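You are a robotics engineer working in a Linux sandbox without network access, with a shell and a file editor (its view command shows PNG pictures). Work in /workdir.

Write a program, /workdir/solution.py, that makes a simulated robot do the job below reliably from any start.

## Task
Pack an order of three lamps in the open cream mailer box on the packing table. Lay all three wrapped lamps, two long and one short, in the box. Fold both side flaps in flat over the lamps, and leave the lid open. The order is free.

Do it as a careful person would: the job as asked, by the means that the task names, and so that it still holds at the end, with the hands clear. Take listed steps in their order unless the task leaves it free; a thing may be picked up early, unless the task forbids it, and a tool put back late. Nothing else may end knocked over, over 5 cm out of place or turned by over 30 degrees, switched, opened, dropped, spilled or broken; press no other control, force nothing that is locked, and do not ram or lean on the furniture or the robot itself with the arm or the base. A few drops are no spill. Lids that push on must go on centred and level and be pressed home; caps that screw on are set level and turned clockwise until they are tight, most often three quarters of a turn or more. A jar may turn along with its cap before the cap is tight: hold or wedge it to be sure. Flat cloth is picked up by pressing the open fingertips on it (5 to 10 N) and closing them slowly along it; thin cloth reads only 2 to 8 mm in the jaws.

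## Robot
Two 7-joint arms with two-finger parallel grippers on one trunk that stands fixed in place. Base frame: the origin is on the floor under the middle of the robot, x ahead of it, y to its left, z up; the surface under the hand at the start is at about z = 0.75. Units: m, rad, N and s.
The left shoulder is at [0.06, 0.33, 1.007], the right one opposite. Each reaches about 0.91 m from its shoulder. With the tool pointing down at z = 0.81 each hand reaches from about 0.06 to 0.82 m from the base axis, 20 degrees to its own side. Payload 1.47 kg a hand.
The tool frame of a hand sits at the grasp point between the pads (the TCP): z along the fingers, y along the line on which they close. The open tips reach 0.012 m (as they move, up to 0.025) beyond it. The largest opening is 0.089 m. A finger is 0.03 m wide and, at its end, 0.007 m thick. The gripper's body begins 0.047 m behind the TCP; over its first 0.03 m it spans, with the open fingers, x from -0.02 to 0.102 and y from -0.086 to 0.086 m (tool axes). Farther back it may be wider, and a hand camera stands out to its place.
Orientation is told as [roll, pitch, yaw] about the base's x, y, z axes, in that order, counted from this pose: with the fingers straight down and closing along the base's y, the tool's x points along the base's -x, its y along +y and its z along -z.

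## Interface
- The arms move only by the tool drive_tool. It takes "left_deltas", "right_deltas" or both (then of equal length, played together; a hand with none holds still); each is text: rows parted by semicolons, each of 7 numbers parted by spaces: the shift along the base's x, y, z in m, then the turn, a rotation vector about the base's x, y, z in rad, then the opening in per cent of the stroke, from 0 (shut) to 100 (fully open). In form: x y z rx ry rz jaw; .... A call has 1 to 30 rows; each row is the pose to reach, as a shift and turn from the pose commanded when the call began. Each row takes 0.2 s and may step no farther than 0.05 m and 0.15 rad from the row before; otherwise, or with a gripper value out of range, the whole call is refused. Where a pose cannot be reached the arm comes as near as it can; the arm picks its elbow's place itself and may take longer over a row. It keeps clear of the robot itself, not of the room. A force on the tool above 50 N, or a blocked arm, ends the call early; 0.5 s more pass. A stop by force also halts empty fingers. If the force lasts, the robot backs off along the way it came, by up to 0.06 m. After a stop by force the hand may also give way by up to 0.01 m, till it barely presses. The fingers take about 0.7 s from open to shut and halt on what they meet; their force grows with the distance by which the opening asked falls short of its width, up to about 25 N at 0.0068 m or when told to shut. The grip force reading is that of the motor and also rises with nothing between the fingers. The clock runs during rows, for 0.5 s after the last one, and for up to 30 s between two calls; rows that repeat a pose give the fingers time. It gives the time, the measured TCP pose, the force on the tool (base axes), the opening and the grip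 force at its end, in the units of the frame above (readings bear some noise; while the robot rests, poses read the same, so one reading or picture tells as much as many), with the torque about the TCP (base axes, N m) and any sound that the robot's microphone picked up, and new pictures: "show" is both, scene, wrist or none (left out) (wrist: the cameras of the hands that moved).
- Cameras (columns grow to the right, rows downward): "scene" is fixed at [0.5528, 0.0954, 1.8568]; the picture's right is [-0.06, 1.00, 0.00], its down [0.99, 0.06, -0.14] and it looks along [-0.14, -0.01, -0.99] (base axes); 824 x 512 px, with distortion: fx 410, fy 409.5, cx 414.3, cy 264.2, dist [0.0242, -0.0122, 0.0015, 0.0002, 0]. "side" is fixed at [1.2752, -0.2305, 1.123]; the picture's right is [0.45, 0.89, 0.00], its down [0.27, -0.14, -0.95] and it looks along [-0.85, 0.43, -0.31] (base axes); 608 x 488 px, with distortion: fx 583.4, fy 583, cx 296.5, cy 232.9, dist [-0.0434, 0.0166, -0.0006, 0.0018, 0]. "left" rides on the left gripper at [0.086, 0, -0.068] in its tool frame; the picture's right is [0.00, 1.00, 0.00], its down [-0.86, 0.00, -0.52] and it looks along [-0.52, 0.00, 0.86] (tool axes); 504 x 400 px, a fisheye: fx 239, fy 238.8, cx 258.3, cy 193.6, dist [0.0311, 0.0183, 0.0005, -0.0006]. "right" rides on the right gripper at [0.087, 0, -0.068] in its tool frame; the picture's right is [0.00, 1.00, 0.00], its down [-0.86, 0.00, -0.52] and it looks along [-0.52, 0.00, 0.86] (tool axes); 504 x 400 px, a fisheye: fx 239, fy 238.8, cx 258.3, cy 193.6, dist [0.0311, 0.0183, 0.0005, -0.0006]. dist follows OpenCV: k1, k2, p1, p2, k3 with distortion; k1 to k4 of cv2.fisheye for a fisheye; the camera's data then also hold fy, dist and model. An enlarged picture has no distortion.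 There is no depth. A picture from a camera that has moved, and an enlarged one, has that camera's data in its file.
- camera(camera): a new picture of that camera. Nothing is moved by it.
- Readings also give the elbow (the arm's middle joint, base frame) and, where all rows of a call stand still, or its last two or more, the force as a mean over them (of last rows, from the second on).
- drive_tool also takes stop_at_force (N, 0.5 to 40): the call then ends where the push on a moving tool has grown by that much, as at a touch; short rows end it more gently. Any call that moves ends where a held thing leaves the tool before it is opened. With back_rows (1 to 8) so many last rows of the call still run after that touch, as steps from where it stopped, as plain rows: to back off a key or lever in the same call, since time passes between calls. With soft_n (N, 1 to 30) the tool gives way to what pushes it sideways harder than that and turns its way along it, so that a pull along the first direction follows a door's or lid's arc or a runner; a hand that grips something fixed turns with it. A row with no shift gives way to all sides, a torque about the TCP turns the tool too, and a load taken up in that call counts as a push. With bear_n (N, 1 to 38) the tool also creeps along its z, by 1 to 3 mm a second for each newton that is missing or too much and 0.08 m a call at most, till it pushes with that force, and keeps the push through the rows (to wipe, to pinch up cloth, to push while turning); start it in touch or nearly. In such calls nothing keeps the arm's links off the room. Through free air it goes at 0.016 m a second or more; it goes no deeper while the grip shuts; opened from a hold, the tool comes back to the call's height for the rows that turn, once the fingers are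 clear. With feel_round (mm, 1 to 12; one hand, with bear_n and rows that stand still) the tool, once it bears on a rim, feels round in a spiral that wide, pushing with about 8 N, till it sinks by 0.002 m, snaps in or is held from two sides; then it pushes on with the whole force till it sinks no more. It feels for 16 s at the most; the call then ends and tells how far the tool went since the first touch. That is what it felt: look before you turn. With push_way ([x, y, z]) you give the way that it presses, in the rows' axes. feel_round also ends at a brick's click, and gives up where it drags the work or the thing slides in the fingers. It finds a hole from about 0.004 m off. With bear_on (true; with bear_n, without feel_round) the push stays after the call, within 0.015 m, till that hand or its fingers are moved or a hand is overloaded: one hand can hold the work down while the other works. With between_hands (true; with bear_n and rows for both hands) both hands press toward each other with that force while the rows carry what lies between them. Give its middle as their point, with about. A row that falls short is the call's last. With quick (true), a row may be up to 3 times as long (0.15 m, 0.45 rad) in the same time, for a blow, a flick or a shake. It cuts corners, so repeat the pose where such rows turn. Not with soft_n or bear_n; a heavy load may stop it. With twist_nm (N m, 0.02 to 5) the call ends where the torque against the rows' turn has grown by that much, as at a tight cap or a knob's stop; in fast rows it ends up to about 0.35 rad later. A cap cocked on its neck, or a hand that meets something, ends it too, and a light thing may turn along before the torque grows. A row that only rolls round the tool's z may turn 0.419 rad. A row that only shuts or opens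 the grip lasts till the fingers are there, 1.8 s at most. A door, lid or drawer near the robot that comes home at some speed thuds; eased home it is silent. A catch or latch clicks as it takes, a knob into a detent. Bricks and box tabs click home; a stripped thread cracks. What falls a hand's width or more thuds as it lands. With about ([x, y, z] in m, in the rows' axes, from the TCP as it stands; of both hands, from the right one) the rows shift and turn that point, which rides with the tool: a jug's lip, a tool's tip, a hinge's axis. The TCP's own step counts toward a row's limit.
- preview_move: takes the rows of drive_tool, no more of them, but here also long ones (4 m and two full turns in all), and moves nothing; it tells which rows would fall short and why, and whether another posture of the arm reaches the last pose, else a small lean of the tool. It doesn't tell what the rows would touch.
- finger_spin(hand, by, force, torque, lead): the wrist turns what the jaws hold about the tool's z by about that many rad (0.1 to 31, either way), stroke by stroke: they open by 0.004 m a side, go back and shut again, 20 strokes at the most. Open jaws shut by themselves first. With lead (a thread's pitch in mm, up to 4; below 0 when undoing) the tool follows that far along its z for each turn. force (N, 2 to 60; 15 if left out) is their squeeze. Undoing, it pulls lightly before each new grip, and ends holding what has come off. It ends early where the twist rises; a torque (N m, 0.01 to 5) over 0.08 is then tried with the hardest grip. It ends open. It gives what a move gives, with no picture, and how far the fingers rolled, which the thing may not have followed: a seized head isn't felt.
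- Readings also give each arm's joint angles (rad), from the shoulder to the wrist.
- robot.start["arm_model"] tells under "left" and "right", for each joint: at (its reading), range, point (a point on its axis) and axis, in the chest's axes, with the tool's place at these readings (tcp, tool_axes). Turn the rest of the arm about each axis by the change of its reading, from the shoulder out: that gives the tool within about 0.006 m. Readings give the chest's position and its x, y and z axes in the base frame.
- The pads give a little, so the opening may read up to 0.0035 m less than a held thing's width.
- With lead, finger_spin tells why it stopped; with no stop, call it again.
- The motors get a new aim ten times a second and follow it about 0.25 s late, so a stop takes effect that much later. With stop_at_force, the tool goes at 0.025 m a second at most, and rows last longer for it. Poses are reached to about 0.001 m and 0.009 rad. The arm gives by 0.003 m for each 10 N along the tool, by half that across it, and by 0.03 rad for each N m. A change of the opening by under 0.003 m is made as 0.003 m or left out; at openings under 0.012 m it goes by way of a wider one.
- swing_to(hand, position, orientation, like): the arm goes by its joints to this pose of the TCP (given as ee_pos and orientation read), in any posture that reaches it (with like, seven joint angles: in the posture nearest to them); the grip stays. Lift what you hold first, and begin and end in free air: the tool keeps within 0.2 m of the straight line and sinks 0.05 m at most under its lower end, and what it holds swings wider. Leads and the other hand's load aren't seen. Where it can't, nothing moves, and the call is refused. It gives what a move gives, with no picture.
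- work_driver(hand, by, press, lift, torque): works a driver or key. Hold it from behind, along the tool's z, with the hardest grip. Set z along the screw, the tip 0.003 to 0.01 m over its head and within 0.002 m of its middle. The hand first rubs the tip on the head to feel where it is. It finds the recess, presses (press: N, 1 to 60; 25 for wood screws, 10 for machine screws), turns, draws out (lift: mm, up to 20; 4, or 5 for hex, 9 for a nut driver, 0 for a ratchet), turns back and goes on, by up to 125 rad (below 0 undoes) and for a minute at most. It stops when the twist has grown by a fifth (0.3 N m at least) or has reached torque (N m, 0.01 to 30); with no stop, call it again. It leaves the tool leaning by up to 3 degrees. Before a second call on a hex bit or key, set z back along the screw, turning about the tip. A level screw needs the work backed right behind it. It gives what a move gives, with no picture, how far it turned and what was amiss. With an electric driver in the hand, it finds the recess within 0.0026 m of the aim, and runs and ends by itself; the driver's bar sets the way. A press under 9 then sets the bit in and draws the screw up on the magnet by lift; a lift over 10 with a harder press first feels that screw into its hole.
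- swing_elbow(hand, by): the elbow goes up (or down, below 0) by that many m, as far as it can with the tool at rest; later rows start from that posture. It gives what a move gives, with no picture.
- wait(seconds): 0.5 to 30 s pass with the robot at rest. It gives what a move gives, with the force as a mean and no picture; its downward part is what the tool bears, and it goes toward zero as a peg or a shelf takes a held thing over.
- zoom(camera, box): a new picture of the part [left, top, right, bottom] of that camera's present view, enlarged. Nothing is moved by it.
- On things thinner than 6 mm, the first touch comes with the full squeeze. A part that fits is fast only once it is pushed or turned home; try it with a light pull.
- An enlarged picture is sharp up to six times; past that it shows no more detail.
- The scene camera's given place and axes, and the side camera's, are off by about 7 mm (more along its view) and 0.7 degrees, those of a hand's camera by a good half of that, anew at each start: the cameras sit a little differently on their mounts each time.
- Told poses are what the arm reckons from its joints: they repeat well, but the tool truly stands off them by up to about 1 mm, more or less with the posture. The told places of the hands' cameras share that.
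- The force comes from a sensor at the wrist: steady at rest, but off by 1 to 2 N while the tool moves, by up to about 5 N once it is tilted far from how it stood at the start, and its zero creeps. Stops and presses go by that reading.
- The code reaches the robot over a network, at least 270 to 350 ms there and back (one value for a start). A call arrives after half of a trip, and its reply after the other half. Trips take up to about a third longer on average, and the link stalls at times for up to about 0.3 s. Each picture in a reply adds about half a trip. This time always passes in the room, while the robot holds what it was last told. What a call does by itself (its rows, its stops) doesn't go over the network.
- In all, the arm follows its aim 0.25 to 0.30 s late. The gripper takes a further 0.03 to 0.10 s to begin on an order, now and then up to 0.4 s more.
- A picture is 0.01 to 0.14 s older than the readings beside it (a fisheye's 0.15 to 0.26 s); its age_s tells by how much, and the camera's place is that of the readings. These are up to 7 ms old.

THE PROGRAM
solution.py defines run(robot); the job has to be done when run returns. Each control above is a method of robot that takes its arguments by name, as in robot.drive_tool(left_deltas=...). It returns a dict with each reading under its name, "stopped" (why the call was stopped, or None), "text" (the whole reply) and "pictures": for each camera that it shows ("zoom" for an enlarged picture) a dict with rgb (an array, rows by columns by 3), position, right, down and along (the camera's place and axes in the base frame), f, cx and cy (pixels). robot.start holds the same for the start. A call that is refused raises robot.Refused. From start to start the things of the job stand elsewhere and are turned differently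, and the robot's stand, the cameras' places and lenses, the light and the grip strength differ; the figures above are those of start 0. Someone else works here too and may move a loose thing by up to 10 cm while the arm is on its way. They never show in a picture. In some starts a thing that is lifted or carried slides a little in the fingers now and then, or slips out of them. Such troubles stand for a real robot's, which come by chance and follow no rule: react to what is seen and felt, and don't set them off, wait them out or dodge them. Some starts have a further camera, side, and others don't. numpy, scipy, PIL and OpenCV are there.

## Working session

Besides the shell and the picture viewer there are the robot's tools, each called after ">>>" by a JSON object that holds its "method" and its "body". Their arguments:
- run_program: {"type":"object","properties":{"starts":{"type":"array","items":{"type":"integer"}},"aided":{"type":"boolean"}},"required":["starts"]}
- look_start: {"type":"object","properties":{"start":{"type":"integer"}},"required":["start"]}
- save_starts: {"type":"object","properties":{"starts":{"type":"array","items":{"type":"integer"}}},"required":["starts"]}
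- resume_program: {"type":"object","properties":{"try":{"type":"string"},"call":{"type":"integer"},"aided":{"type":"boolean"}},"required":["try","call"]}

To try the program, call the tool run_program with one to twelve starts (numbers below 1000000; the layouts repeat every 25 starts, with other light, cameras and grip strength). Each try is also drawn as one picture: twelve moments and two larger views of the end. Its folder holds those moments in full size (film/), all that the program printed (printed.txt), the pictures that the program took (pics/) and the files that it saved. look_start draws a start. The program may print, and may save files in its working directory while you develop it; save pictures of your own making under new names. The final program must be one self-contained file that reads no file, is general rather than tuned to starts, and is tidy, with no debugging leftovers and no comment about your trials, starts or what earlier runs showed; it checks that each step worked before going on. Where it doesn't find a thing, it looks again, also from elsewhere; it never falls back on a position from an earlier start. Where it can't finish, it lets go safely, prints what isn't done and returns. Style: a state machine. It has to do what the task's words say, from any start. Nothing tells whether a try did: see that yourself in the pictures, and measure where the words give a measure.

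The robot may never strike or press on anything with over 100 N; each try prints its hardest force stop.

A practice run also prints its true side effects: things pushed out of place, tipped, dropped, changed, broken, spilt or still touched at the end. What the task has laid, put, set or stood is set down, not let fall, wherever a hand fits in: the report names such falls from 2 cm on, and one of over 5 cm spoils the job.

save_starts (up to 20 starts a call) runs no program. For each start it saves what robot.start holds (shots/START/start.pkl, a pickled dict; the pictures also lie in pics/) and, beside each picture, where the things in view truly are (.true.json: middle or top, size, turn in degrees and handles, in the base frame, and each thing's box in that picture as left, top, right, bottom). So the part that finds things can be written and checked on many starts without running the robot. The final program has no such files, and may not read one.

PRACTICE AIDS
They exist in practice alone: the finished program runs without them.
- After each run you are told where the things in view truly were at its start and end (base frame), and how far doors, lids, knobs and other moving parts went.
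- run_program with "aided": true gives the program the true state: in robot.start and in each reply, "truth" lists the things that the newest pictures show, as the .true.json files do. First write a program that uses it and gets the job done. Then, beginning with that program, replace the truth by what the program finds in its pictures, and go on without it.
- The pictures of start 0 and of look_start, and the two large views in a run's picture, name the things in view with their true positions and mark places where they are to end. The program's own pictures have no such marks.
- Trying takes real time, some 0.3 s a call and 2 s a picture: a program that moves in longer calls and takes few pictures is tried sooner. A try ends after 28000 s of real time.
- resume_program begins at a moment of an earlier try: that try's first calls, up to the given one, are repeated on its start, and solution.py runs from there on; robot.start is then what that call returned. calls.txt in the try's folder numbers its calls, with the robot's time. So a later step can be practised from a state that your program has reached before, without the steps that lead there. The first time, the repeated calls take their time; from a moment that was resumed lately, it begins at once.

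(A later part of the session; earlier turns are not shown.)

```bash
cd /workdir && mkdir -p dev && cat > dev/summ.py <<'E'
import json,pickle,glob,os
import numpy as np
for s in range(40):
    d=pickle.load(open(f'shots/{s}/start.pkl','rb'))
    if s==0:
        for k,v in d.items():
            if k=='pictures': print({c:{kk:(vv.shape if kk=='rgb' else vv) for kk,vv in p.items()} for c,p in v.items()})
            else: print(k,repr(v))
    T=json.load(open(f'shots/{s}/pics/000_scene.true.json'))['things']
    print('==',s,list(d['pictures']),d['chest position'],d['left_ee_pos'],d['right_ee_pos'],d['pictures']['scene']['position'])
    for t in T:
        if 'lamp' in t['name'] or (t['name']=='mailer box' and 'centre' in t): print('   ',t['name'],t['centre'],t['size'],t['yaw'],t['foot_top_z'])
        if 'flap' in t['name'] or 'lid' in t['name']: print('   ',t['name'],t['now'],end=';')
    print()
E
python3 dev/summ.py
```

```text
stopped None
text 'clock: 0.0\nleft_ee_pos: [0.4473, 0.3332, 1.0596]\nleft_orientation: [-0.002, -0.002, 0.0]\nleft_contact_force: [0.0, 0.0, 0.0]\nleft_ft_torque: [0.0, 0.0, 0.0]\nleft_grip_width: 0.0888\nleft_finger_force: 0.0\nleft_joint angles: [-0.976, -0.473, 0.773, 2.079, 0.328, 1.421, 2.829]\nleft_elbow: [0.034, 0.2271, 1.2849]\nright_ee_pos: [0.4518, -0.1023, 1.0439]\nright_orientation: [0.002, -0.001, 0.0]\nright_contact_force: [0.0, 0.0, 0.0]\nright_ft_torque: [0.0, 0.0, 0.0]\nright_grip_width: 0.0888\nright_finger_force: 0.0\nright_joint angles: [0.529, -0.091, -0.002, 1.922, 0.0, 1.309, -2.615]\nright_elbow: [0.0821, -0.317, 1.3039]\nchest position: [-0.0, -0.0001, 1.0069]\nchest axes: [[1.0, 0.0, 0.0], [0.0, 1.0, 0.0], [0.0, 0.0, 1.0]]'
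clock 0.0
left_ee_pos [0.4473, 0.3332, 1.0596]
left_orientation [-0.002, -0.002, 0.0]
left_contact_force [0.0, 0.0, 0.0]
left_ft_torque [0.0, 0.0, 0.0]
left_grip_width 0.0888
left_finger_force 0.0
left_joint angles [-0.976, -0.473, 0.773, 2.079, 0.328, 1.421, 2.829]
left_elbow [0.034, 0.2271, 1.2849]
right_ee_pos [0.4518, -0.1023, 1.0439]
right_orientation [0.002, -0.001, 0.0]
right_contact_force [0.0, 0.0, 0.0]
right_ft_torque [0.0, 0.0, 0.0]
right_grip_width 0.0888
right_finger_force 0.0
right_joint angles [0.529, -0.091, -0.002, 1.922, 0.0, 1.309, -2.615]
right_elbow [0.0821, -0.317, 1.3039]
chest position [-0.0, -0.0001, 1.0069]
chest axes [[1.0, 0.0, 0.0], [0.0, 1.0, 0.0], [0.0, 0.0, 1.0]]
{'scene': {'position': array([0.5528, 0.0954, 1.8568]), 'right': array([-0.0594,  0.9982,  0.    ]), 'down': array([ 0.9885,  0.0589, -0.1393]), 'along': array([-0.1391, -0.0083, -0.9902]), 'f': 410.0, 'cx': 414.3, 'cy': 264.2, 'fy': 409.5, 'dist': array([ 0.0242, -0.0122,  0.0015,  0.0002,  0.    ]), 'model': 'radial', 'age_s': 0.099, 'rgb': (512, 824, 3)}, 'right': {'position': array([ 0.3653, -0.102 ,  1.1117]), 'right': array([-0.0013,  1.    ,  0.001 ]), 'down': array([8.550e-01, 6.000e-04, 5.187e-01]), 'along': array([ 0.5188,  0.0015, -0.855 ]), 'f': 239.0, 'cx': 258.3, 'cy': 193.6, 'fy': 238.8, 'dist': array([ 0.0311,  0.0183,  0.0005, -0.0006]), 'model': 'fisheye', 'age_s': 0.168, 'rgb': (400, 504, 3)}, 'left': {'position': array([0.3612, 0.3326, 1.1279]), 'right': array([-0.0019,  1.    , -0.0011]), 'down': array([0.8547, 0.0022, 0.5191]), 'along': array([ 0.5191,  0.    , -0.8547]), 'f': 239.0, 'cx': 258.3, 'cy': 193.6, 'fy': 238.8, 'dist': array([ 0.0311,  0.0183,  0.0005, -0.0006]), 'model': 'fisheye', 'age_s': 0.212, 'rgb': (400, 504, 3)}, 'side': {'position': array([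 1.2752, -0.2305,  1.123 ]), 'right': array([0.4548, 0.8906, 0.    ]), 'down': array([ 0.2743, -0.14  , -0.9514]), 'along': array([-0.8473,  0.4327, -0.3079]), 'f': 583.4, 'cx': 296.5, 'cy': 232.9, 'fy': 583.0, 'dist': array([-0.0434,  0.0166, -0.0006,  0.0018,  0.    ]), 'model': 'radial', 'age_s': 0.092, 'rgb': (488, 608, 3)}}
arm_model {'left': {'at': [-0.97634, -0.47229, 0.77318, 2.07921, 0.32899, 1.41983, 2.8297], 'range': [[-3.05433, 3.05433], [-2.02458, 2.05949], [-3.05433, 3.05433], [-0.05236, 3.15905], [-3.05433, 3.05433], [-1.65806, 3.10669], [-3.05433, 3.05433]], 'point': [[0.06, 0.33, 0.0], [0.06, 0.33, 0.0], [-0.0147, 0.2196, 0.2609], [0.0345, 0.2267, 0.278], [0.3749, 0.3102, 0.2995], [0.3749, 0.3102, 0.2995], [0.4474, 0.3334, 0.2026]], 'axis': [[0.0, 0.0, -1.0], [-0.8285, 0.5601, 0.0], [0.2548, 0.3769, -0.8905], [-0.2446, 0.9161, 0.3178], [-0.9412, -0.303, 0.1491], [-0.3067, 0.9518, -0.0018], [-0.0017, 0.0013, 1.0]], 'slides': [False, False, False, False, False, False, False], 'tcp': [0.4476, 0.3332, 0.0528], 'tool_axes': [[-1.0, 0.0001, -0.0017], [0.0001, 1.0, -0.0013], [0.0017, -0.0013, -1.0]]}, 'right': {'at': [0.52831, -0.09023, -0.00192, 1.92091, 0.00017, 1.30952, -2.6145], 'range': [[-3.05433, 3.05433], [-2.02458, 2.05949], [-3.05433, 3.05433], [-0.05236, 3.15905], [-3.05433, 3.05433], [-1.65806, 3.10669], [-3.05433, 3.05433]], 'point': [[0.06, -0.33, 0.0], [0.06, -0.33, 0.0], [0.0372, -0.3433, 0.2918], [0.0824, -0.317, 0.2965], [0.3858, -0.1407, 0.2835], [0.3858, -0.1407, 0.2835], [0.4516, -0.1024, 0.1866]], 'axis': [[0.0, 0.0, 1.0], [-0.5041, 0.8636, 0.0], [-0.0778, -0.0454, 0.9959], [-0.5025, 0.8646, 0.0002], [0.8355, 0.4857, -0.2569], [-0.5025, 0.8646, 0.0004], [0.0011, 0.0011, -1.0]], 'slides': [False, False, False, False, False, False, False], 'tcp':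 [0.4518, -0.1022, 0.0368], 'tool_axes': [[-1.0, 0.0006, -0.0011], [0.0006, 1.0, 0.0011], [0.0011, 0.0011, -1.0]]}}
== 0 ['scene', 'right', 'left', 'side'] [-0.0, -0.0001, 1.0069] [0.4473, 0.3332, 1.0596] [0.4518, -0.1023, 1.0439] [0.5528 0.0954 1.8568]
    long wrapped lamp [0.404, -0.033, 0.771] [0.04, 0.171, 0.042] 39.0 [0.75, 0.792]
    long wrapped lamp [0.242, -0.014, 0.771] [0.051, 0.158, 0.042] -140.0 [0.75, 0.792]
    short wrapped lamp [0.404, 0.234, 0.771] [0.044, 0.134, 0.042] -168.0 [0.75, 0.792]
    mailer box right flap 110.0;    mailer box left flap 110.0;    mailer box tuck flap 68.0;    mailer box [0.751, 0.201, 0.78] [0.2, 0.182, 0.06] -163.0 [0.75, 0.81]
    mailer box lid 180.9;
== 1 ['scene', 'right', 'left', 'side'] [-0.0001, -0.0001, 1.0071] [0.3526, 0.1706, 1.0959] [0.3525, -0.1704, 1.1053] [ 0.6912 -0.2403  1.815 ]
    long wrapped lamp [0.335, -0.101, 0.771] [0.04, 0.171, 0.042] -156.0 [0.75, 0.792]
    long wrapped lamp [0.345, -0.271, 0.771] [0.051, 0.158, 0.042] 92.0 [0.75, 0.792]
    short wrapped lamp [0.478, 0.189, 0.771] [0.044, 0.134, 0.042] 65.0 [0.75, 0.792]
    mailer box right flap 110.0;    mailer box left flap 110.0;    mailer box tuck flap 68.0;    mailer box lid 180.9;
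== 2 ['scene', 'right', 'left', 'side'] [-0.0001, 0.0001, 1.0071] [0.4505, 0.2868, 1.0423] [0.3845, -0.0723, 1.0972] [ 0.629  -0.0071  1.7752]
    long wrapped lamp [0.325, 0.059, 0.771] [0.04, 0.171, 0.042] 108.0 [0.75, 0.792]
    long wrapped lamp [0.397, -0.202, 0.771] [0.051, 0.158, 0.042] 151.0 [0.75, 0.792]
    short wrapped lamp [0.357, 0.183, 0.771] [0.044, 0.134, 0.042] -131.0 [0.75, 0.792]
    mailer box right flap 110.0;    mailer box left flap 110.0;    mailer box [0.654, 0.213, 0.78] [0.2, 0.182, 0.06] -150.0 [0.75, 0.81]
    mailer box lid 180.9;
== 3 ['scene', 'right', 'left', 'side'] [0.0001, 0.0001, 1.007] [0.4273, 0.1777, 1.028] [0.4107, -0.2128, 1.0721] [ 0.6293 -0.0867  1.8472]
    long wrapped lamp [0.535, -0.042, 0.771] [0.04, 0.171, 0.042] -149.0 [0.75, 0.792]
    long wrapped lamp [0.382, -0.337, 0.771] [0.051, 0.158, 0.042] -93.0 [0.75, 0.792]
    short wrapped lamp [0.307, 0.213, 0.771] [0.044, 0.134, 0.042] -115.0 [0.75, 0.792]
    mailer box right flap 110.0;    mailer box left flap 110.0;    mailer box tuck flap 68.0;    mailer box lid 180.9;
== 4 ['scene', 'right', 'left', 'side'] [-0.0002, -0.0, 1.007] [0.3614, 0.1509, 1.0942] [0.4435, -0.1326, 1.037] [0.8036 0.1118 1.8545]
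    long wrapped lamp [0.379, 0.012, 0.771] [0.04, 0.171, 0.042] -95.0 [0.75, 0.792]
    long wrapped lamp [0.398, -0.414, 0.771] [0.051, 0.158, 0.042] -1.0 [0.75, 0.792]
    short wrapped lamp [0.428, 0.259, 0.771] [0.044, 0.134, 0.042] -17.0 [0.75, 0.792]
    mailer box right flap 110.0;    mailer box left flap 110.0;    mailer box tuck flap 68.0;    mailer box lid 180.9;
== 5 ['scene', 'right', 'left', 'side'] [0.0, 0.0001, 1.0069] [0.3679, 0.2816, 1.0842] [0.4561, -0.0806, 1.025] [0.202  0.0873 1.761 ]
    long wrapped lamp [0.325, -0.007, 0.771] [0.04, 0.171, 0.042] 42.0 [0.75, 0.792]
    long wrapped lamp [0.625, -0.076, 0.771] [0.051, 0.158, 0.042] 102.0 [0.75, 0.792]
    short wrapped lamp [0.322, 0.2, 0.771] [0.044, 0.134, 0.042] 41.0 [0.75, 0.792]
    mailer box right flap 110.0;    mailer box left flap 110.0;    mailer box tuck flap 68.0;    mailer box lid 180.9;
== 6 ['scene', 'right', 'left', 'side'] [0.0, 0.0001, 1.0069] [0.4274, 0.1776, 1.0615] [0.4397, -0.146, 1.065] [ 0.2825 -0.1353  1.7797]
    long wrapped lamp [0.419, 0.13, 0.771] [0.04, 0.171, 0.042] -176.0 [0.75, 0.792]
    long wrapped lamp [0.305, -0.221, 0.771] [0.051, 0.158, 0.042] -110.0 [0.75, 0.792]
    short wrapped lamp [0.24, 0.102, 0.771] [0.044, 0.134, 0.042] -103.0 [0.75, 0.792]
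    mailer box right flap 110.0;    mailer box left flap 110.0;    mailer box [0.643, 0.035, 0.78] [0.2, 0.182, 0.06] -101.0 [0.75, 0.81]

== 7 ['scene', 'right', 'left', 'side'] [-0.0001, 0.0001, 1.0069] [0.3972, 0.2371, 1.0972] [0.3672, -0.1359, 1.1028] [ 0.1896 -0.0325  1.8008]
    long wrapped lamp [0.489, -0.033, 0.771] [0.04, 0.171, 0.042] -157.0 [0.75, 0.792]
    long wrapped lamp [0.303, -0.106, 0.771] [0.051, 0.158, 0.042] 67.0 [0.75, 0.792]
    short wrapped lamp [0.459, 0.23, 0.771] [0.044, 0.134, 0.042] -54.0 [0.75, 0.792]
    mailer box right flap 110.0;    mailer box left flap 110.0;    mailer box tuck flap 68.0;    mailer box lid 180.9;
== 8 ['scene', 'right', 'left', 'side'] [-0.0001, -0.0001, 1.007] [0.4088, 0.2165, 1.0642] [0.3838, -0.0778, 1.0607] [0.6035 0.0665 1.896 ]
    long wrapped lamp [0.478, 0.052, 0.771] [0.04, 0.171, 0.042] 17.0 [0.75, 0.792]
    long wrapped lamp [0.345, -0.293, 0.771] [0.051, 0.158, 0.042] -131.0 [0.75, 0.792]
    short wrapped lamp [0.491, 0.414, 0.771] [0.044, 0.134, 0.042] -79.0 [0.75, 0.792]
    mailer box right flap 110.0;    mailer box left flap 110.0;    mailer box tuck flap 68.0;    mailer box lid 180.9;    mailer box [0.684, 0.136, 0.78] [0.2, 0.182, 0.06] 63.0 [0.75, 0.81]

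== 9 ['scene', 'right', 'left', 'side'] [0.0, -0.0001, 1.007] [0.3923, 0.2452, 1.0743] [0.4331, -0.1631, 1.0711] [ 0.6575 -0.0967  1.8241]
    long wrapped lamp [0.326, 0.099, 0.771] [0.04, 0.171, 0.042] -42.0 [0.75, 0.792]
    long wrapped lamp [0.432, -0.217, 0.771] [0.051, 0.158, 0.042] 0.0 [0.75, 0.792]
    short wrapped lamp [0.491, 0.125, 0.771] [0.044, 0.134, 0.042] 43.0 [0.75, 0.792]
    mailer box right flap 110.0;    mailer box left flap 110.0;
== 10 ['scene', 'right', 'left', 'side'] [0.0001, -0.0, 1.0071] [0.5767, 0.335, 1.0211] [0.4258, -0.1823, 1.0489] [ 0.2144 -0.1729  1.8642]
    long wrapped lamp [0.323, -0.106, 0.771] [0.04, 0.171, 0.042] 73.0 [0.75, 0.792]
    long wrapped lamp [0.345, -0.344, 0.771] [0.051, 0.158, 0.042] -112.0 [0.75, 0.792]
    short wrapped lamp [0.509, 0.305, 0.771] [0.044, 0.134, 0.042] 115.0 [0.75, 0.792]
    mailer box right flap 110.0;    mailer box left flap 110.0;
== 11 ['scene', 'right', 'left', 'side'] [-0.0001, -0.0001, 1.0071] [0.3352, 0.2024, 1.115] [0.4459, -0.124, 1.0463] [ 0.2076 -0.067   1.8007]
    long wrapped lamp [0.347, -0.072, 0.771] [0.04, 0.171, 0.042] 88.0 [0.75, 0.792]
    long wrapped lamp [0.385, -0.26, 0.771] [0.051, 0.158, 0.042] 55.0 [0.75, 0.792]
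    short wrapped lamp [0.423, 0.107, 0.771] [0.044, 0.134, 0.042] 146.0 [0.75, 0.792]
    mailer box right flap 110.0;    mailer box left flap 110.0;    mailer box tuck flap 68.0;    mailer box lid 180.9;
== 12 ['scene', 'right', 'left', 'side'] [-0.0001, -0.0001, 1.0072] [0.3843, 0.2573, 1.0752] [0.455, -0.085, 1.0466] [ 0.304  -0.1446  1.8371]
    long wrapped lamp [0.441, 0.033, 0.771] [0.04, 0.171, 0.042] -89.0 [0.75, 0.792]
    long wrapped lamp [0.349, -0.159, 0.771] [0.051, 0.158, 0.042] -165.0 [0.75, 0.792]
    short wrapped lamp [0.302, 0.274, 0.771] [0.044, 0.134, 0.042] 174.0 [0.75, 0.792]
    mailer box right flap 110.0;    mailer box left flap 110.0;    mailer box tuck flap 68.0;    mailer box lid 180.9;
== 13 ['scene', 'right', 'left', 'side'] [-0.0001, 0.0, 1.007] [0.4028, 0.2279, 1.0776] [0.3759, -0.1088, 1.0644] [ 0.7639 -0.1806  1.7983]
    long wrapped lamp [0.589, -0.079, 0.771] [0.04, 0.171, 0.042] -12.0 [0.75, 0.792]
    long wrapped lamp [0.405, -0.155, 0.771] [0.051, 0.158, 0.042] -111.0 [0.75, 0.792]
    short wrapped lamp [0.433, 0.348, 0.771] [0.044, 0.134, 0.042] -153.0 [0.75, 0.792]
    mailer box right flap 110.0;    mailer box left flap 110.0;
== 14 ['scene', 'right', 'left', 'side'] [-0.0001, 0.0, 1.007] [0.4028, 0.2282, 1.1114] [0.3773, -0.1018, 1.1085] [ 0.5897 -0.0345  1.9054]
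    long wrapped lamp [0.323, -0.03, 0.771] [0.04, 0.171, 0.042] -46.0 [0.75, 0.792]
    long wrapped lamp [0.301, -0.376, 0.771] [0.051, 0.158, 0.042] -54.0 [0.75, 0.792]
    short wrapped lamp [0.304, 0.244, 0.771] [0.044, 0.134, 0.042] -51.0 [0.75, 0.792]
    mailer box right flap 110.0;    mailer box left flap 110.0;    mailer box tuck flap 68.0;    mailer box lid 180.9;
== 15 ['scene', 'right', 'left', 'side'] [-0.0, -0.0001, 1.0069] [0.4024, 0.2295, 1.0901] [0.3646, -0.1425, 1.0875] [0.7257 0.0965 1.8121]
    long wrapped lamp [0.315, 0.049, 0.771] [0.04, 0.171, 0.042] -91.0 [0.75, 0.792]
    long wrapped lamp [0.339, -0.355, 0.771] [0.051, 0.158, 0.042] 131.0 [0.75, 0.792]
    short wrapped lamp [0.406, 0.293, 0.771] [0.044, 0.134, 0.042] 81.0 [0.75, 0.792]
    mailer box right flap 110.0;    mailer box left flap 110.0;
== 16 ['scene', 'right', 'left', 'side'] [-0.0, -0.0, 1.0069] [0.4139, 0.207, 1.082] [0.3756, -0.1111, 1.0962] [ 0.6421 -0.1254  1.8422]
    long wrapped lamp [0.405, -0.012, 0.771] [0.04, 0.171, 0.042] 118.0 [0.75, 0.792]
    long wrapped lamp [0.324, -0.296, 0.771] [0.051, 0.158, 0.042] -34.0 [0.75, 0.792]
    short wrapped lamp [0.454, 0.281, 0.771] [0.044, 0.134, 0.042] -130.0 [0.75, 0.792]
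    mailer box right flap 110.0;    mailer box left flap 110.0;    mailer box tuck flap 68.0;    mailer box lid 180.9;
== 17 ['scene', 'right', 'left', 'side'] [0.0001, -0.0, 1.0071] [0.4593, 0.3823, 1.0593] [0.5042, -0.0735, 1.0486] [0.363  0.2436 1.8408]
    long wrapped lamp [0.297, 0.225, 0.771] [0.04, 0.171, 0.042] 172.0 [0.75, 0.792]
    long wrapped lamp [0.319, -0.257, 0.771] [0.051, 0.158, 0.042] -160.0 [0.75, 0.792]
    short wrapped lamp [0.437, 0.331, 0.771] [0.044, 0.134, 0.042] 66.0 [0.75, 0.792]
    mailer box right flap 110.0;    mailer box left flap 110.0;    mailer box [0.674, 0.125, 0.78] [0.2, 0.182, 0.06] -68.0 [0.75, 0.81]

== 18 ['scene', 'right', 'left', 'side'] [0.0002, -0.0002, 1.0069] [0.3643, 0.1446, 1.0953] [0.4241, -0.1856, 1.0745] [ 0.5936 -0.3065  1.847 ]
    long wrapped lamp [0.449, 0.081, 0.771] [0.04, 0.171, 0.042] -13.0 [0.75, 0.792]
    long wrapped lamp [0.312, -0.399, 0.771] [0.051, 0.158, 0.042] 128.0 [0.75, 0.792]
    short wrapped lamp [0.425, 0.292, 0.771] [0.044, 0.134, 0.042] 53.0 [0.75, 0.792]
    mailer box right flap 110.0;    mailer box left flap 110.0;    mailer box tuck flap 68.0;    mailer box lid 180.9;    mailer box [0.697, -0.032, 0.78] [0.2, 0.182, 0.06] 24.0 [0.75, 0.81]

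== 19 ['scene', 'right', 'left', 'side'] [-0.0001, -0.0, 1.007] [0.4302, 0.1694, 1.0085] [0.4382, -0.1505, 1.0393] [0.3317 0.0177 1.8169]
    long wrapped lamp [0.394, -0.057, 0.771] [0.04, 0.171, 0.042] 97.0 [0.75, 0.792]
    long wrapped lamp [0.358, -0.147, 0.771] [0.051, 0.158, 0.042] 103.0 [0.75, 0.792]
    short wrapped lamp [0.425, 0.037, 0.771] [0.044, 0.134, 0.042] 113.0 [0.75, 0.792]
    mailer box right flap 110.0;    mailer box left flap 110.0;    mailer box tuck flap 68.0;    mailer box lid 180.9;    mailer box [0.796, 0.095, 0.78] [0.2, 0.182, 0.06] 128.0 [0.75, 0.81]

== 20 ['scene', 'right', 'left', 'side'] [-0.0001, 0.0, 1.007] [0.3965, 0.2394, 1.0949] [0.3882, -0.0534, 1.1108] [ 0.8032 -0.1316  1.8007]
    long wrapped lamp [0.371, 0.224, 0.771] [0.04, 0.171, 0.042] 114.0 [0.75, 0.792]
    long wrapped lamp [0.411, -0.311, 0.771] [0.051, 0.158, 0.042] 177.0 [0.75, 0.792]
    short wrapped lamp [0.603, 0.375, 0.771] [0.044, 0.134, 0.042] -136.0 [0.75, 0.792]
    mailer box right flap 110.0;    mailer box left flap 110.0;    mailer box tuck flap 68.0;    mailer box lid 180.9;
== 21 ['scene', 'right', 'left', 'side'] [0.0, -0.0, 1.007] [0.3818, 0.2616, 1.115] [0.4444, -0.1309, 1.0282] [ 0.1845 -0.1637  1.7884]
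    long wrapped lamp [0.399, 0.066, 0.771] [0.04, 0.171, 0.042] -141.0 [0.75, 0.792]
    long wrapped lamp [0.397, -0.254, 0.771] [0.051, 0.158, 0.042] -68.0 [0.75, 0.792]
    short wrapped lamp [0.43, 0.307, 0.771] [0.044, 0.134, 0.042] 53.0 [0.75, 0.792]
    mailer box right flap 110.0;    mailer box left flap 110.0;
== 22 ['scene', 'right', 'left', 'side'] [-0.0002, 0.0001, 1.0071] [0.4183, 0.1974, 1.0234] [0.4179, -0.1987, 1.0586] [0.6089 0.2826 1.7228]
    long wrapped lamp [0.37, 0.054, 0.771] [0.04, 0.171, 0.042] -145.0 [0.75, 0.792]
    long wrapped lamp [0.361, -0.19, 0.771] [0.051, 0.158, 0.042] -144.0 [0.75, 0.792]
    short wrapped lamp [0.487, 0.148, 0.771] [0.044, 0.134, 0.042] 175.0 [0.75, 0.792]
    mailer box right flap 110.0;    mailer box left flap 110.0;    mailer box tuck flap 68.0;    mailer box lid 180.9;    mailer box [0.704, -0.004, 0.78] [0.2, 0.182, 0.06] 21.0 [0.75, 0.81]

== 23 ['scene', 'right', 'left', 'side'] [-0.0, -0.0001, 1.0073] [0.3746, 0.2718, 1.0768] [0.3827, -0.083, 1.0679] [ 0.7054 -0.0997  1.8257]
    long wrapped lamp [0.279, 0.15, 0.771] [0.04, 0.171, 0.042] 176.0 [0.75, 0.792]
    long wrapped lamp [0.39, -0.302, 0.771] [0.051, 0.158, 0.042] 59.0 [0.75, 0.792]
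    short wrapped lamp [0.525, 0.391, 0.771] [0.044, 0.134, 0.042] 69.0 [0.75, 0.792]
    mailer box right flap 110.0;    mailer box left flap 110.0;
== 24 ['scene', 'right', 'left', 'side'] [-0.0002, -0.0, 1.0071] [0.3842, 0.2576, 1.0839] [0.4549, -0.0853, 1.0504] [ 0.3042 -0.117   1.8112]
    long wrapped lamp [0.404, 0.012, 0.771] [0.04, 0.171, 0.042] -130.0 [0.75, 0.792]
    long wrapped lamp [0.363, -0.176, 0.771] [0.051, 0.158, 0.042] -28.0 [0.75, 0.792]
    short wrapped lamp [0.359, 0.258, 0.771] [0.044, 0.134, 0.042] 110.0 [0.75, 0.792]
    mailer box right flap 110.0;    mailer box left flap 110.0;
== 25 ['scene', 'right', 'left', 'side'] [0.0, -0.0001, 1.007] [0.5013, 0.417, 1.0597] [0.4969, -0.0319, 1.0415] [0.3732 0.2102 1.8783]
    long wrapped lamp [0.404, -0.033, 0.771] [0.04, 0.171, 0.042] 39.0 [0.75, 0.792]
    long wrapped lamp [0.242, -0.014, 0.771] [0.051, 0.158, 0.042] -140.0 [0.75, 0.792]
    short wrapped lamp [0.404, 0.234, 0.771] [0.044, 0.134, 0.042] -168.0 [0.75, 0.792]
    mailer box right flap 110.0;    mailer box left flap 110.0;    mailer box lid 180.9;    mailer box tuck flap 68.0;    mailer box [0.751, 0.201, 0.78] [0.2, 0.182, 0.06] -163.0 [0.75, 0.81]

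== 26 ['scene', 'right', 'left', 'side'] [0.0, -0.0001, 1.007] [0.4375, 0.1503, 1.0222] [0.4273, -0.1782, 1.0336] [0.5287 0.2477 1.8156]
    long wrapped lamp [0.335, -0.101, 0.771] [0.04, 0.171, 0.042] -156.0 [0.75, 0.792]
    long wrapped lamp [0.345, -0.271, 0.771] [0.051, 0.158, 0.042] 92.0 [0.75, 0.792]
    short wrapped lamp [0.478, 0.189, 0.771] [0.044, 0.134, 0.042] 65.0 [0.75, 0.792]
    mailer box right flap 110.0;    mailer box left flap 110.0;    mailer box tuck flap 68.0;    mailer box lid 180.9;
== 27 ['scene', 'right', 'left', 'side'] [0.0002, -0.0001, 1.0071] [0.4574, 0.4326, 1.0159] [0.3873, -0.0574, 1.0791] [0.5685 0.2435 1.8018]
    long wrapped lamp [0.325, 0.059, 0.771] [0.04, 0.171, 0.042] 108.0 [0.75, 0.792]
    long wrapped lamp [0.397, -0.202, 0.771] [0.051, 0.158, 0.042] 151.0 [0.75, 0.792]
    short wrapped lamp [0.357, 0.183, 0.771] [0.044, 0.134, 0.042] -131.0 [0.75, 0.792]
    mailer box right flap 110.0;    mailer box left flap 110.0;    mailer box [0.654, 0.213, 0.78] [0.2, 0.182, 0.06] -150.0 [0.75, 0.81]

== 28 ['scene', 'right', 'left', 'side'] [0.0, 0.0, 1.0072] [0.4339, 0.1609, 1.0268] [0.4166, -0.202, 1.0315] [ 0.6821 -0.3066  1.8026]
    long wrapped lamp [0.535, -0.042, 0.771] [0.04, 0.171, 0.042] -149.0 [0.75, 0.792]
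    long wrapped lamp [0.382, -0.337, 0.771] [0.051, 0.158, 0.042] -93.0 [0.75, 0.792]
    short wrapped lamp [0.307, 0.213, 0.771] [0.044, 0.134, 0.042] -115.0 [0.75, 0.792]
    mailer box right flap 110.0;    mailer box left flap 110.0;    mailer box tuck flap 68.0;    mailer box lid 180.9;    mailer box [0.755, -0.013, 0.78] [0.2, 0.182, 0.06] 41.0 [0.75, 0.81]

== 29 ['scene', 'right', 'left', 'side'] [0.0001, 0.0003, 1.007] [0.427, 0.178, 1.0454] [0.4391, -0.1452, 1.0532] [0.6634 0.0735 1.891 ]
    long wrapped lamp [0.379, 0.012, 0.771] [0.04, 0.171, 0.042] -95.0 [0.75, 0.792]
    long wrapped lamp [0.398, -0.414, 0.771] [0.051, 0.158, 0.042] -1.0 [0.75, 0.792]
    short wrapped lamp [0.428, 0.259, 0.771] [0.044, 0.134, 0.042] -17.0 [0.75, 0.792]
    mailer box right flap 110.0;    mailer box left flap 110.0;    mailer box tuck flap 68.0;    mailer box lid 180.9;
== 30 ['scene', 'right', 'left', 'side'] [-0.0001, 0.0001, 1.0069] [0.388, 0.2532, 1.0723] [0.5318, -0.0743, 1.0485] [ 0.1741 -0.0345  1.7415]
    long wrapped lamp [0.325, -0.007, 0.771] [0.04, 0.171, 0.042] 43.0 [0.75, 0.792]
    long wrapped lamp [0.625, -0.076, 0.771] [0.051, 0.158, 0.042] 102.0 [0.75, 0.792]
    short wrapped lamp [0.322, 0.2, 0.771] [0.044, 0.134, 0.042] 41.0 [0.75, 0.792]
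    mailer box right flap 110.0;    mailer box left flap 110.0;    mailer box tuck flap 68.0;    mailer box lid 180.9;    mailer box [0.706, 0.202, 0.78] [0.2, 0.182, 0.06] 151.0 [0.75, 0.81]

== 31 ['scene', 'right', 'left', 'side'] [0.0, -0.0001, 1.0069] [0.4047, 0.2249, 1.0889] [0.3752, -0.1123, 1.0928] [0.1763 0.0569 1.7629]
    long wrapped lamp [0.419, 0.13, 0.771] [0.04, 0.171, 0.042] -176.0 [0.75, 0.792]
    long wrapped lamp [0.305, -0.221, 0.771] [0.051, 0.158, 0.042] -110.0 [0.75, 0.792]
    short wrapped lamp [0.24, 0.102, 0.771] [0.044, 0.134, 0.042] -103.0 [0.75, 0.792]
    mailer box right flap 110.0;    mailer box left flap 110.0;    mailer box [0.643, 0.035, 0.78] [0.2, 0.182, 0.06] -101.0 [0.75, 0.81]

== 32 ['scene', 'right', 'left', 'side'] [0.0001, 0.0001, 1.0071] [0.4675, 0.2155, 1.0122] [0.3683, -0.134, 1.0744] [0.7978 0.1608 1.7845]
    long wrapped lamp [0.489, -0.033, 0.771] [0.04, 0.171, 0.042] -157.0 [0.75, 0.792]
    long wrapped lamp [0.303, -0.106, 0.771] [0.051, 0.158, 0.042] 67.0 [0.75, 0.792]
    short wrapped lamp [0.459, 0.23, 0.771] [0.044, 0.134, 0.042] -54.0 [0.75, 0.792]
    mailer box right flap 110.0;    mailer box left flap 110.0;    mailer box tuck flap 68.0;    mailer box lid 180.9;    mailer box [0.764, 0.077, 0.78] [0.2, 0.182, 0.06] 122.0 [0.75, 0.81]

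== 33 ['scene', 'right', 'left', 'side'] [0.0, -0.0001, 1.007] [0.3392, 0.1955, 1.1147] [0.3834, -0.078, 1.0711] [0.6769 0.0326 1.8816]
    long wrapped lamp [0.478, 0.052, 0.771] [0.04, 0.171, 0.042] 17.0 [0.75, 0.792]
    long wrapped lamp [0.345, -0.293, 0.771] [0.051, 0.158, 0.042] -131.0 [0.75, 0.792]
    short wrapped lamp [0.491, 0.414, 0.771] [0.044, 0.134, 0.042] -79.0 [0.75, 0.792]
    mailer box right flap 110.0;    mailer box left flap 110.0;    mailer box tuck flap 68.0;    mailer box lid 180.9;
== 34 ['scene', 'right', 'left', 'side'] [0.0001, -0.0, 1.0072] [0.4116, 0.212, 1.0231] [0.3823, -0.0876, 1.0873] [ 0.8227 -0.1385  1.7773]
    long wrapped lamp [0.326, 0.099, 0.771] [0.04, 0.171, 0.042] -42.0 [0.75, 0.792]
    long wrapped lamp [0.432, -0.217, 0.771] [0.051, 0.158, 0.042] 0.0 [0.75, 0.792]
    short wrapped lamp [0.491, 0.125, 0.771] [0.044, 0.134, 0.042] 43.0 [0.75, 0.792]
    mailer box right flap 110.0;    mailer box left flap 110.0;
== 35 ['scene', 'right', 'left', 'side'] [-0.0002, 0.0001, 1.0069] [0.3479, 0.1801, 1.1149] [0.4197, -0.1945, 1.0287] [ 0.6381 -0.0926  1.9139]
    long wrapped lamp [0.323, -0.106, 0.771] [0.04, 0.171, 0.042] 73.0 [0.75, 0.792]
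    long wrapped lamp [0.345, -0.344, 0.771] [0.051, 0.158, 0.042] -112.0 [0.75, 0.792]
    short wrapped lamp [0.509, 0.305, 0.771] [0.044, 0.134, 0.042] 115.0 [0.75, 0.792]
    mailer box right flap 110.0;    mailer box left flap 110.0;
== 36 ['scene', 'right', 'left', 'side'] [-0.0, 0.0001, 1.007] [0.4485, 0.2568, 1.031] [0.3684, -0.1323, 1.1094] [ 0.5038 -0.0902  1.834 ]
    long wrapped lamp [0.347, -0.072, 0.771] [0.04, 0.171, 0.042] 88.0 [0.75, 0.792]
    long wrapped lamp [0.385, -0.26, 0.771] [0.051, 0.158, 0.042] 55.0 [0.75, 0.792]
    short wrapped lamp [0.423, 0.107, 0.771] [0.044, 0.134, 0.042] 146.0 [0.75, 0.792]
    mailer box right flap 110.0;    mailer box left flap 110.0;    mailer box tuck flap 68.0;    mailer box lid 180.9;    mailer box [0.713, 0.123, 0.78] [0.2, 0.182, 0.06] 28.0 [0.75, 0.81]

== 37 ['scene', 'right', 'left', 'side'] [0.0001, -0.0, 1.007] [0.4131, 0.2094, 1.0335] [0.4534, -0.0937, 1.0367] [0.2108 0.2181 2.1842]
    long wrapped lamp [0.441, 0.033, 0.771] [0.04, 0.171, 0.042] -89.0 [0.75, 0.792]
    long wrapped lamp [0.349, -0.159, 0.771] [0.051, 0.158, 0.042] -165.0 [0.75, 0.792]
    short wrapped lamp [0.302, 0.274, 0.771] [0.044, 0.134, 0.042] 174.0 [0.75, 0.792]
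    mailer box right flap 110.0;    mailer box left flap 110.0;    mailer box tuck flap 68.0;    mailer box lid 180.9;
== 38 ['scene', 'right', 'left', 'side'] [0.0, 0.0, 1.007] [0.3764, 0.2693, 1.1147] [0.3874, -0.0576, 1.1108] [ 0.741  -0.1842  1.8029]
    long wrapped lamp [0.589, -0.079, 0.771] [0.04, 0.171, 0.042] -11.0 [0.75, 0.792]
    long wrapped lamp [0.405, -0.155, 0.771] [0.051, 0.158, 0.042] -111.0 [0.75, 0.792]
    short wrapped lamp [0.433, 0.348, 0.771] [0.044, 0.134, 0.042] -153.0 [0.75, 0.792]
    mailer box right flap 110.0;    mailer box left flap 110.0;
== 39 ['scene', 'right', 'left', 'side'] [0.0, 0.0001, 1.007] [0.4016, 0.2305, 1.0587] [0.3647, -0.142, 1.0935] [ 0.0953 -0.0256  1.837 ]
    long wrapped lamp [0.323, -0.03, 0.771] [0.04, 0.171, 0.042] -46.0 [0.75, 0.792]
    long wrapped lamp [0.301, -0.376, 0.771] [0.051, 0.158, 0.042] -54.0 [0.75, 0.792]
    short wrapped lamp [0.304, 0.244, 0.771] [0.044, 0.134, 0.042] -51.0 [0.75, 0.792]
    mailer box right flap 110.0;    mailer box left flap 110.0;    mailer box tuck flap 68.0;    mailer box lid 180.9;
```

```bash
cd /workdir && cat > dev/mont.py <<'E'
import sys,cv2,numpy as np
def montage(files,out,cols,w,labels=None):
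    ims=[]
    for i,f in enumerate(files):
        im=cv2.imread(f) if isinstance(f,str) else f
        h=int(im.shape[0]*w/im.shape[1])
        im=cv2.resize(im,(w,h),interpolation=cv2.INTER_AREA if w<im.shape[1] else cv2.INTER_CUBIC)
        if labels: cv2.putText(im,str(labels[i]),(5,20),0,0.6,(0,255,255),2)
        ims.append(im)
    H=max(i.shape[0] for i in ims)
    rows=(len(ims)+cols-1)//cols
    M=np.zeros((rows*H,cols*w,3),np.uint8)
    for i,im in enumerate(ims):
        M[(i//cols)*H:(i//cols)*H+im.shape[0],(i%cols)*w:(i%cols+1)*w]=im
    cv2.imwrite(out,M)
if __name__=='__main__':
    montage(sys.argv[4:],sys.argv[1],int(sys.argv[2]),int(sys.argv[3]),[f.split('/')[-1][:-4] for f in sys.argv[4:]])
E
cd /workdir && python3 -c "
import sys; sys.path.insert(0,'dev')
from mont import *
montage([f'shots/{s}/pics/000_scene.png' for s in range(1,13)],'dev/m1.png',3,660,list(range(1,13)))
montage([f'shots/{s}/pics/000_scene.png' for s in range(13,25)],'dev/m2.png',3,660,list(range(13,25)))
montage([f'shots/{s}/pics/000_side.png' for s in range(1,13)],'dev/m3.png',4,500,list(range(1,13)))
"
```

```text
(no output)
```

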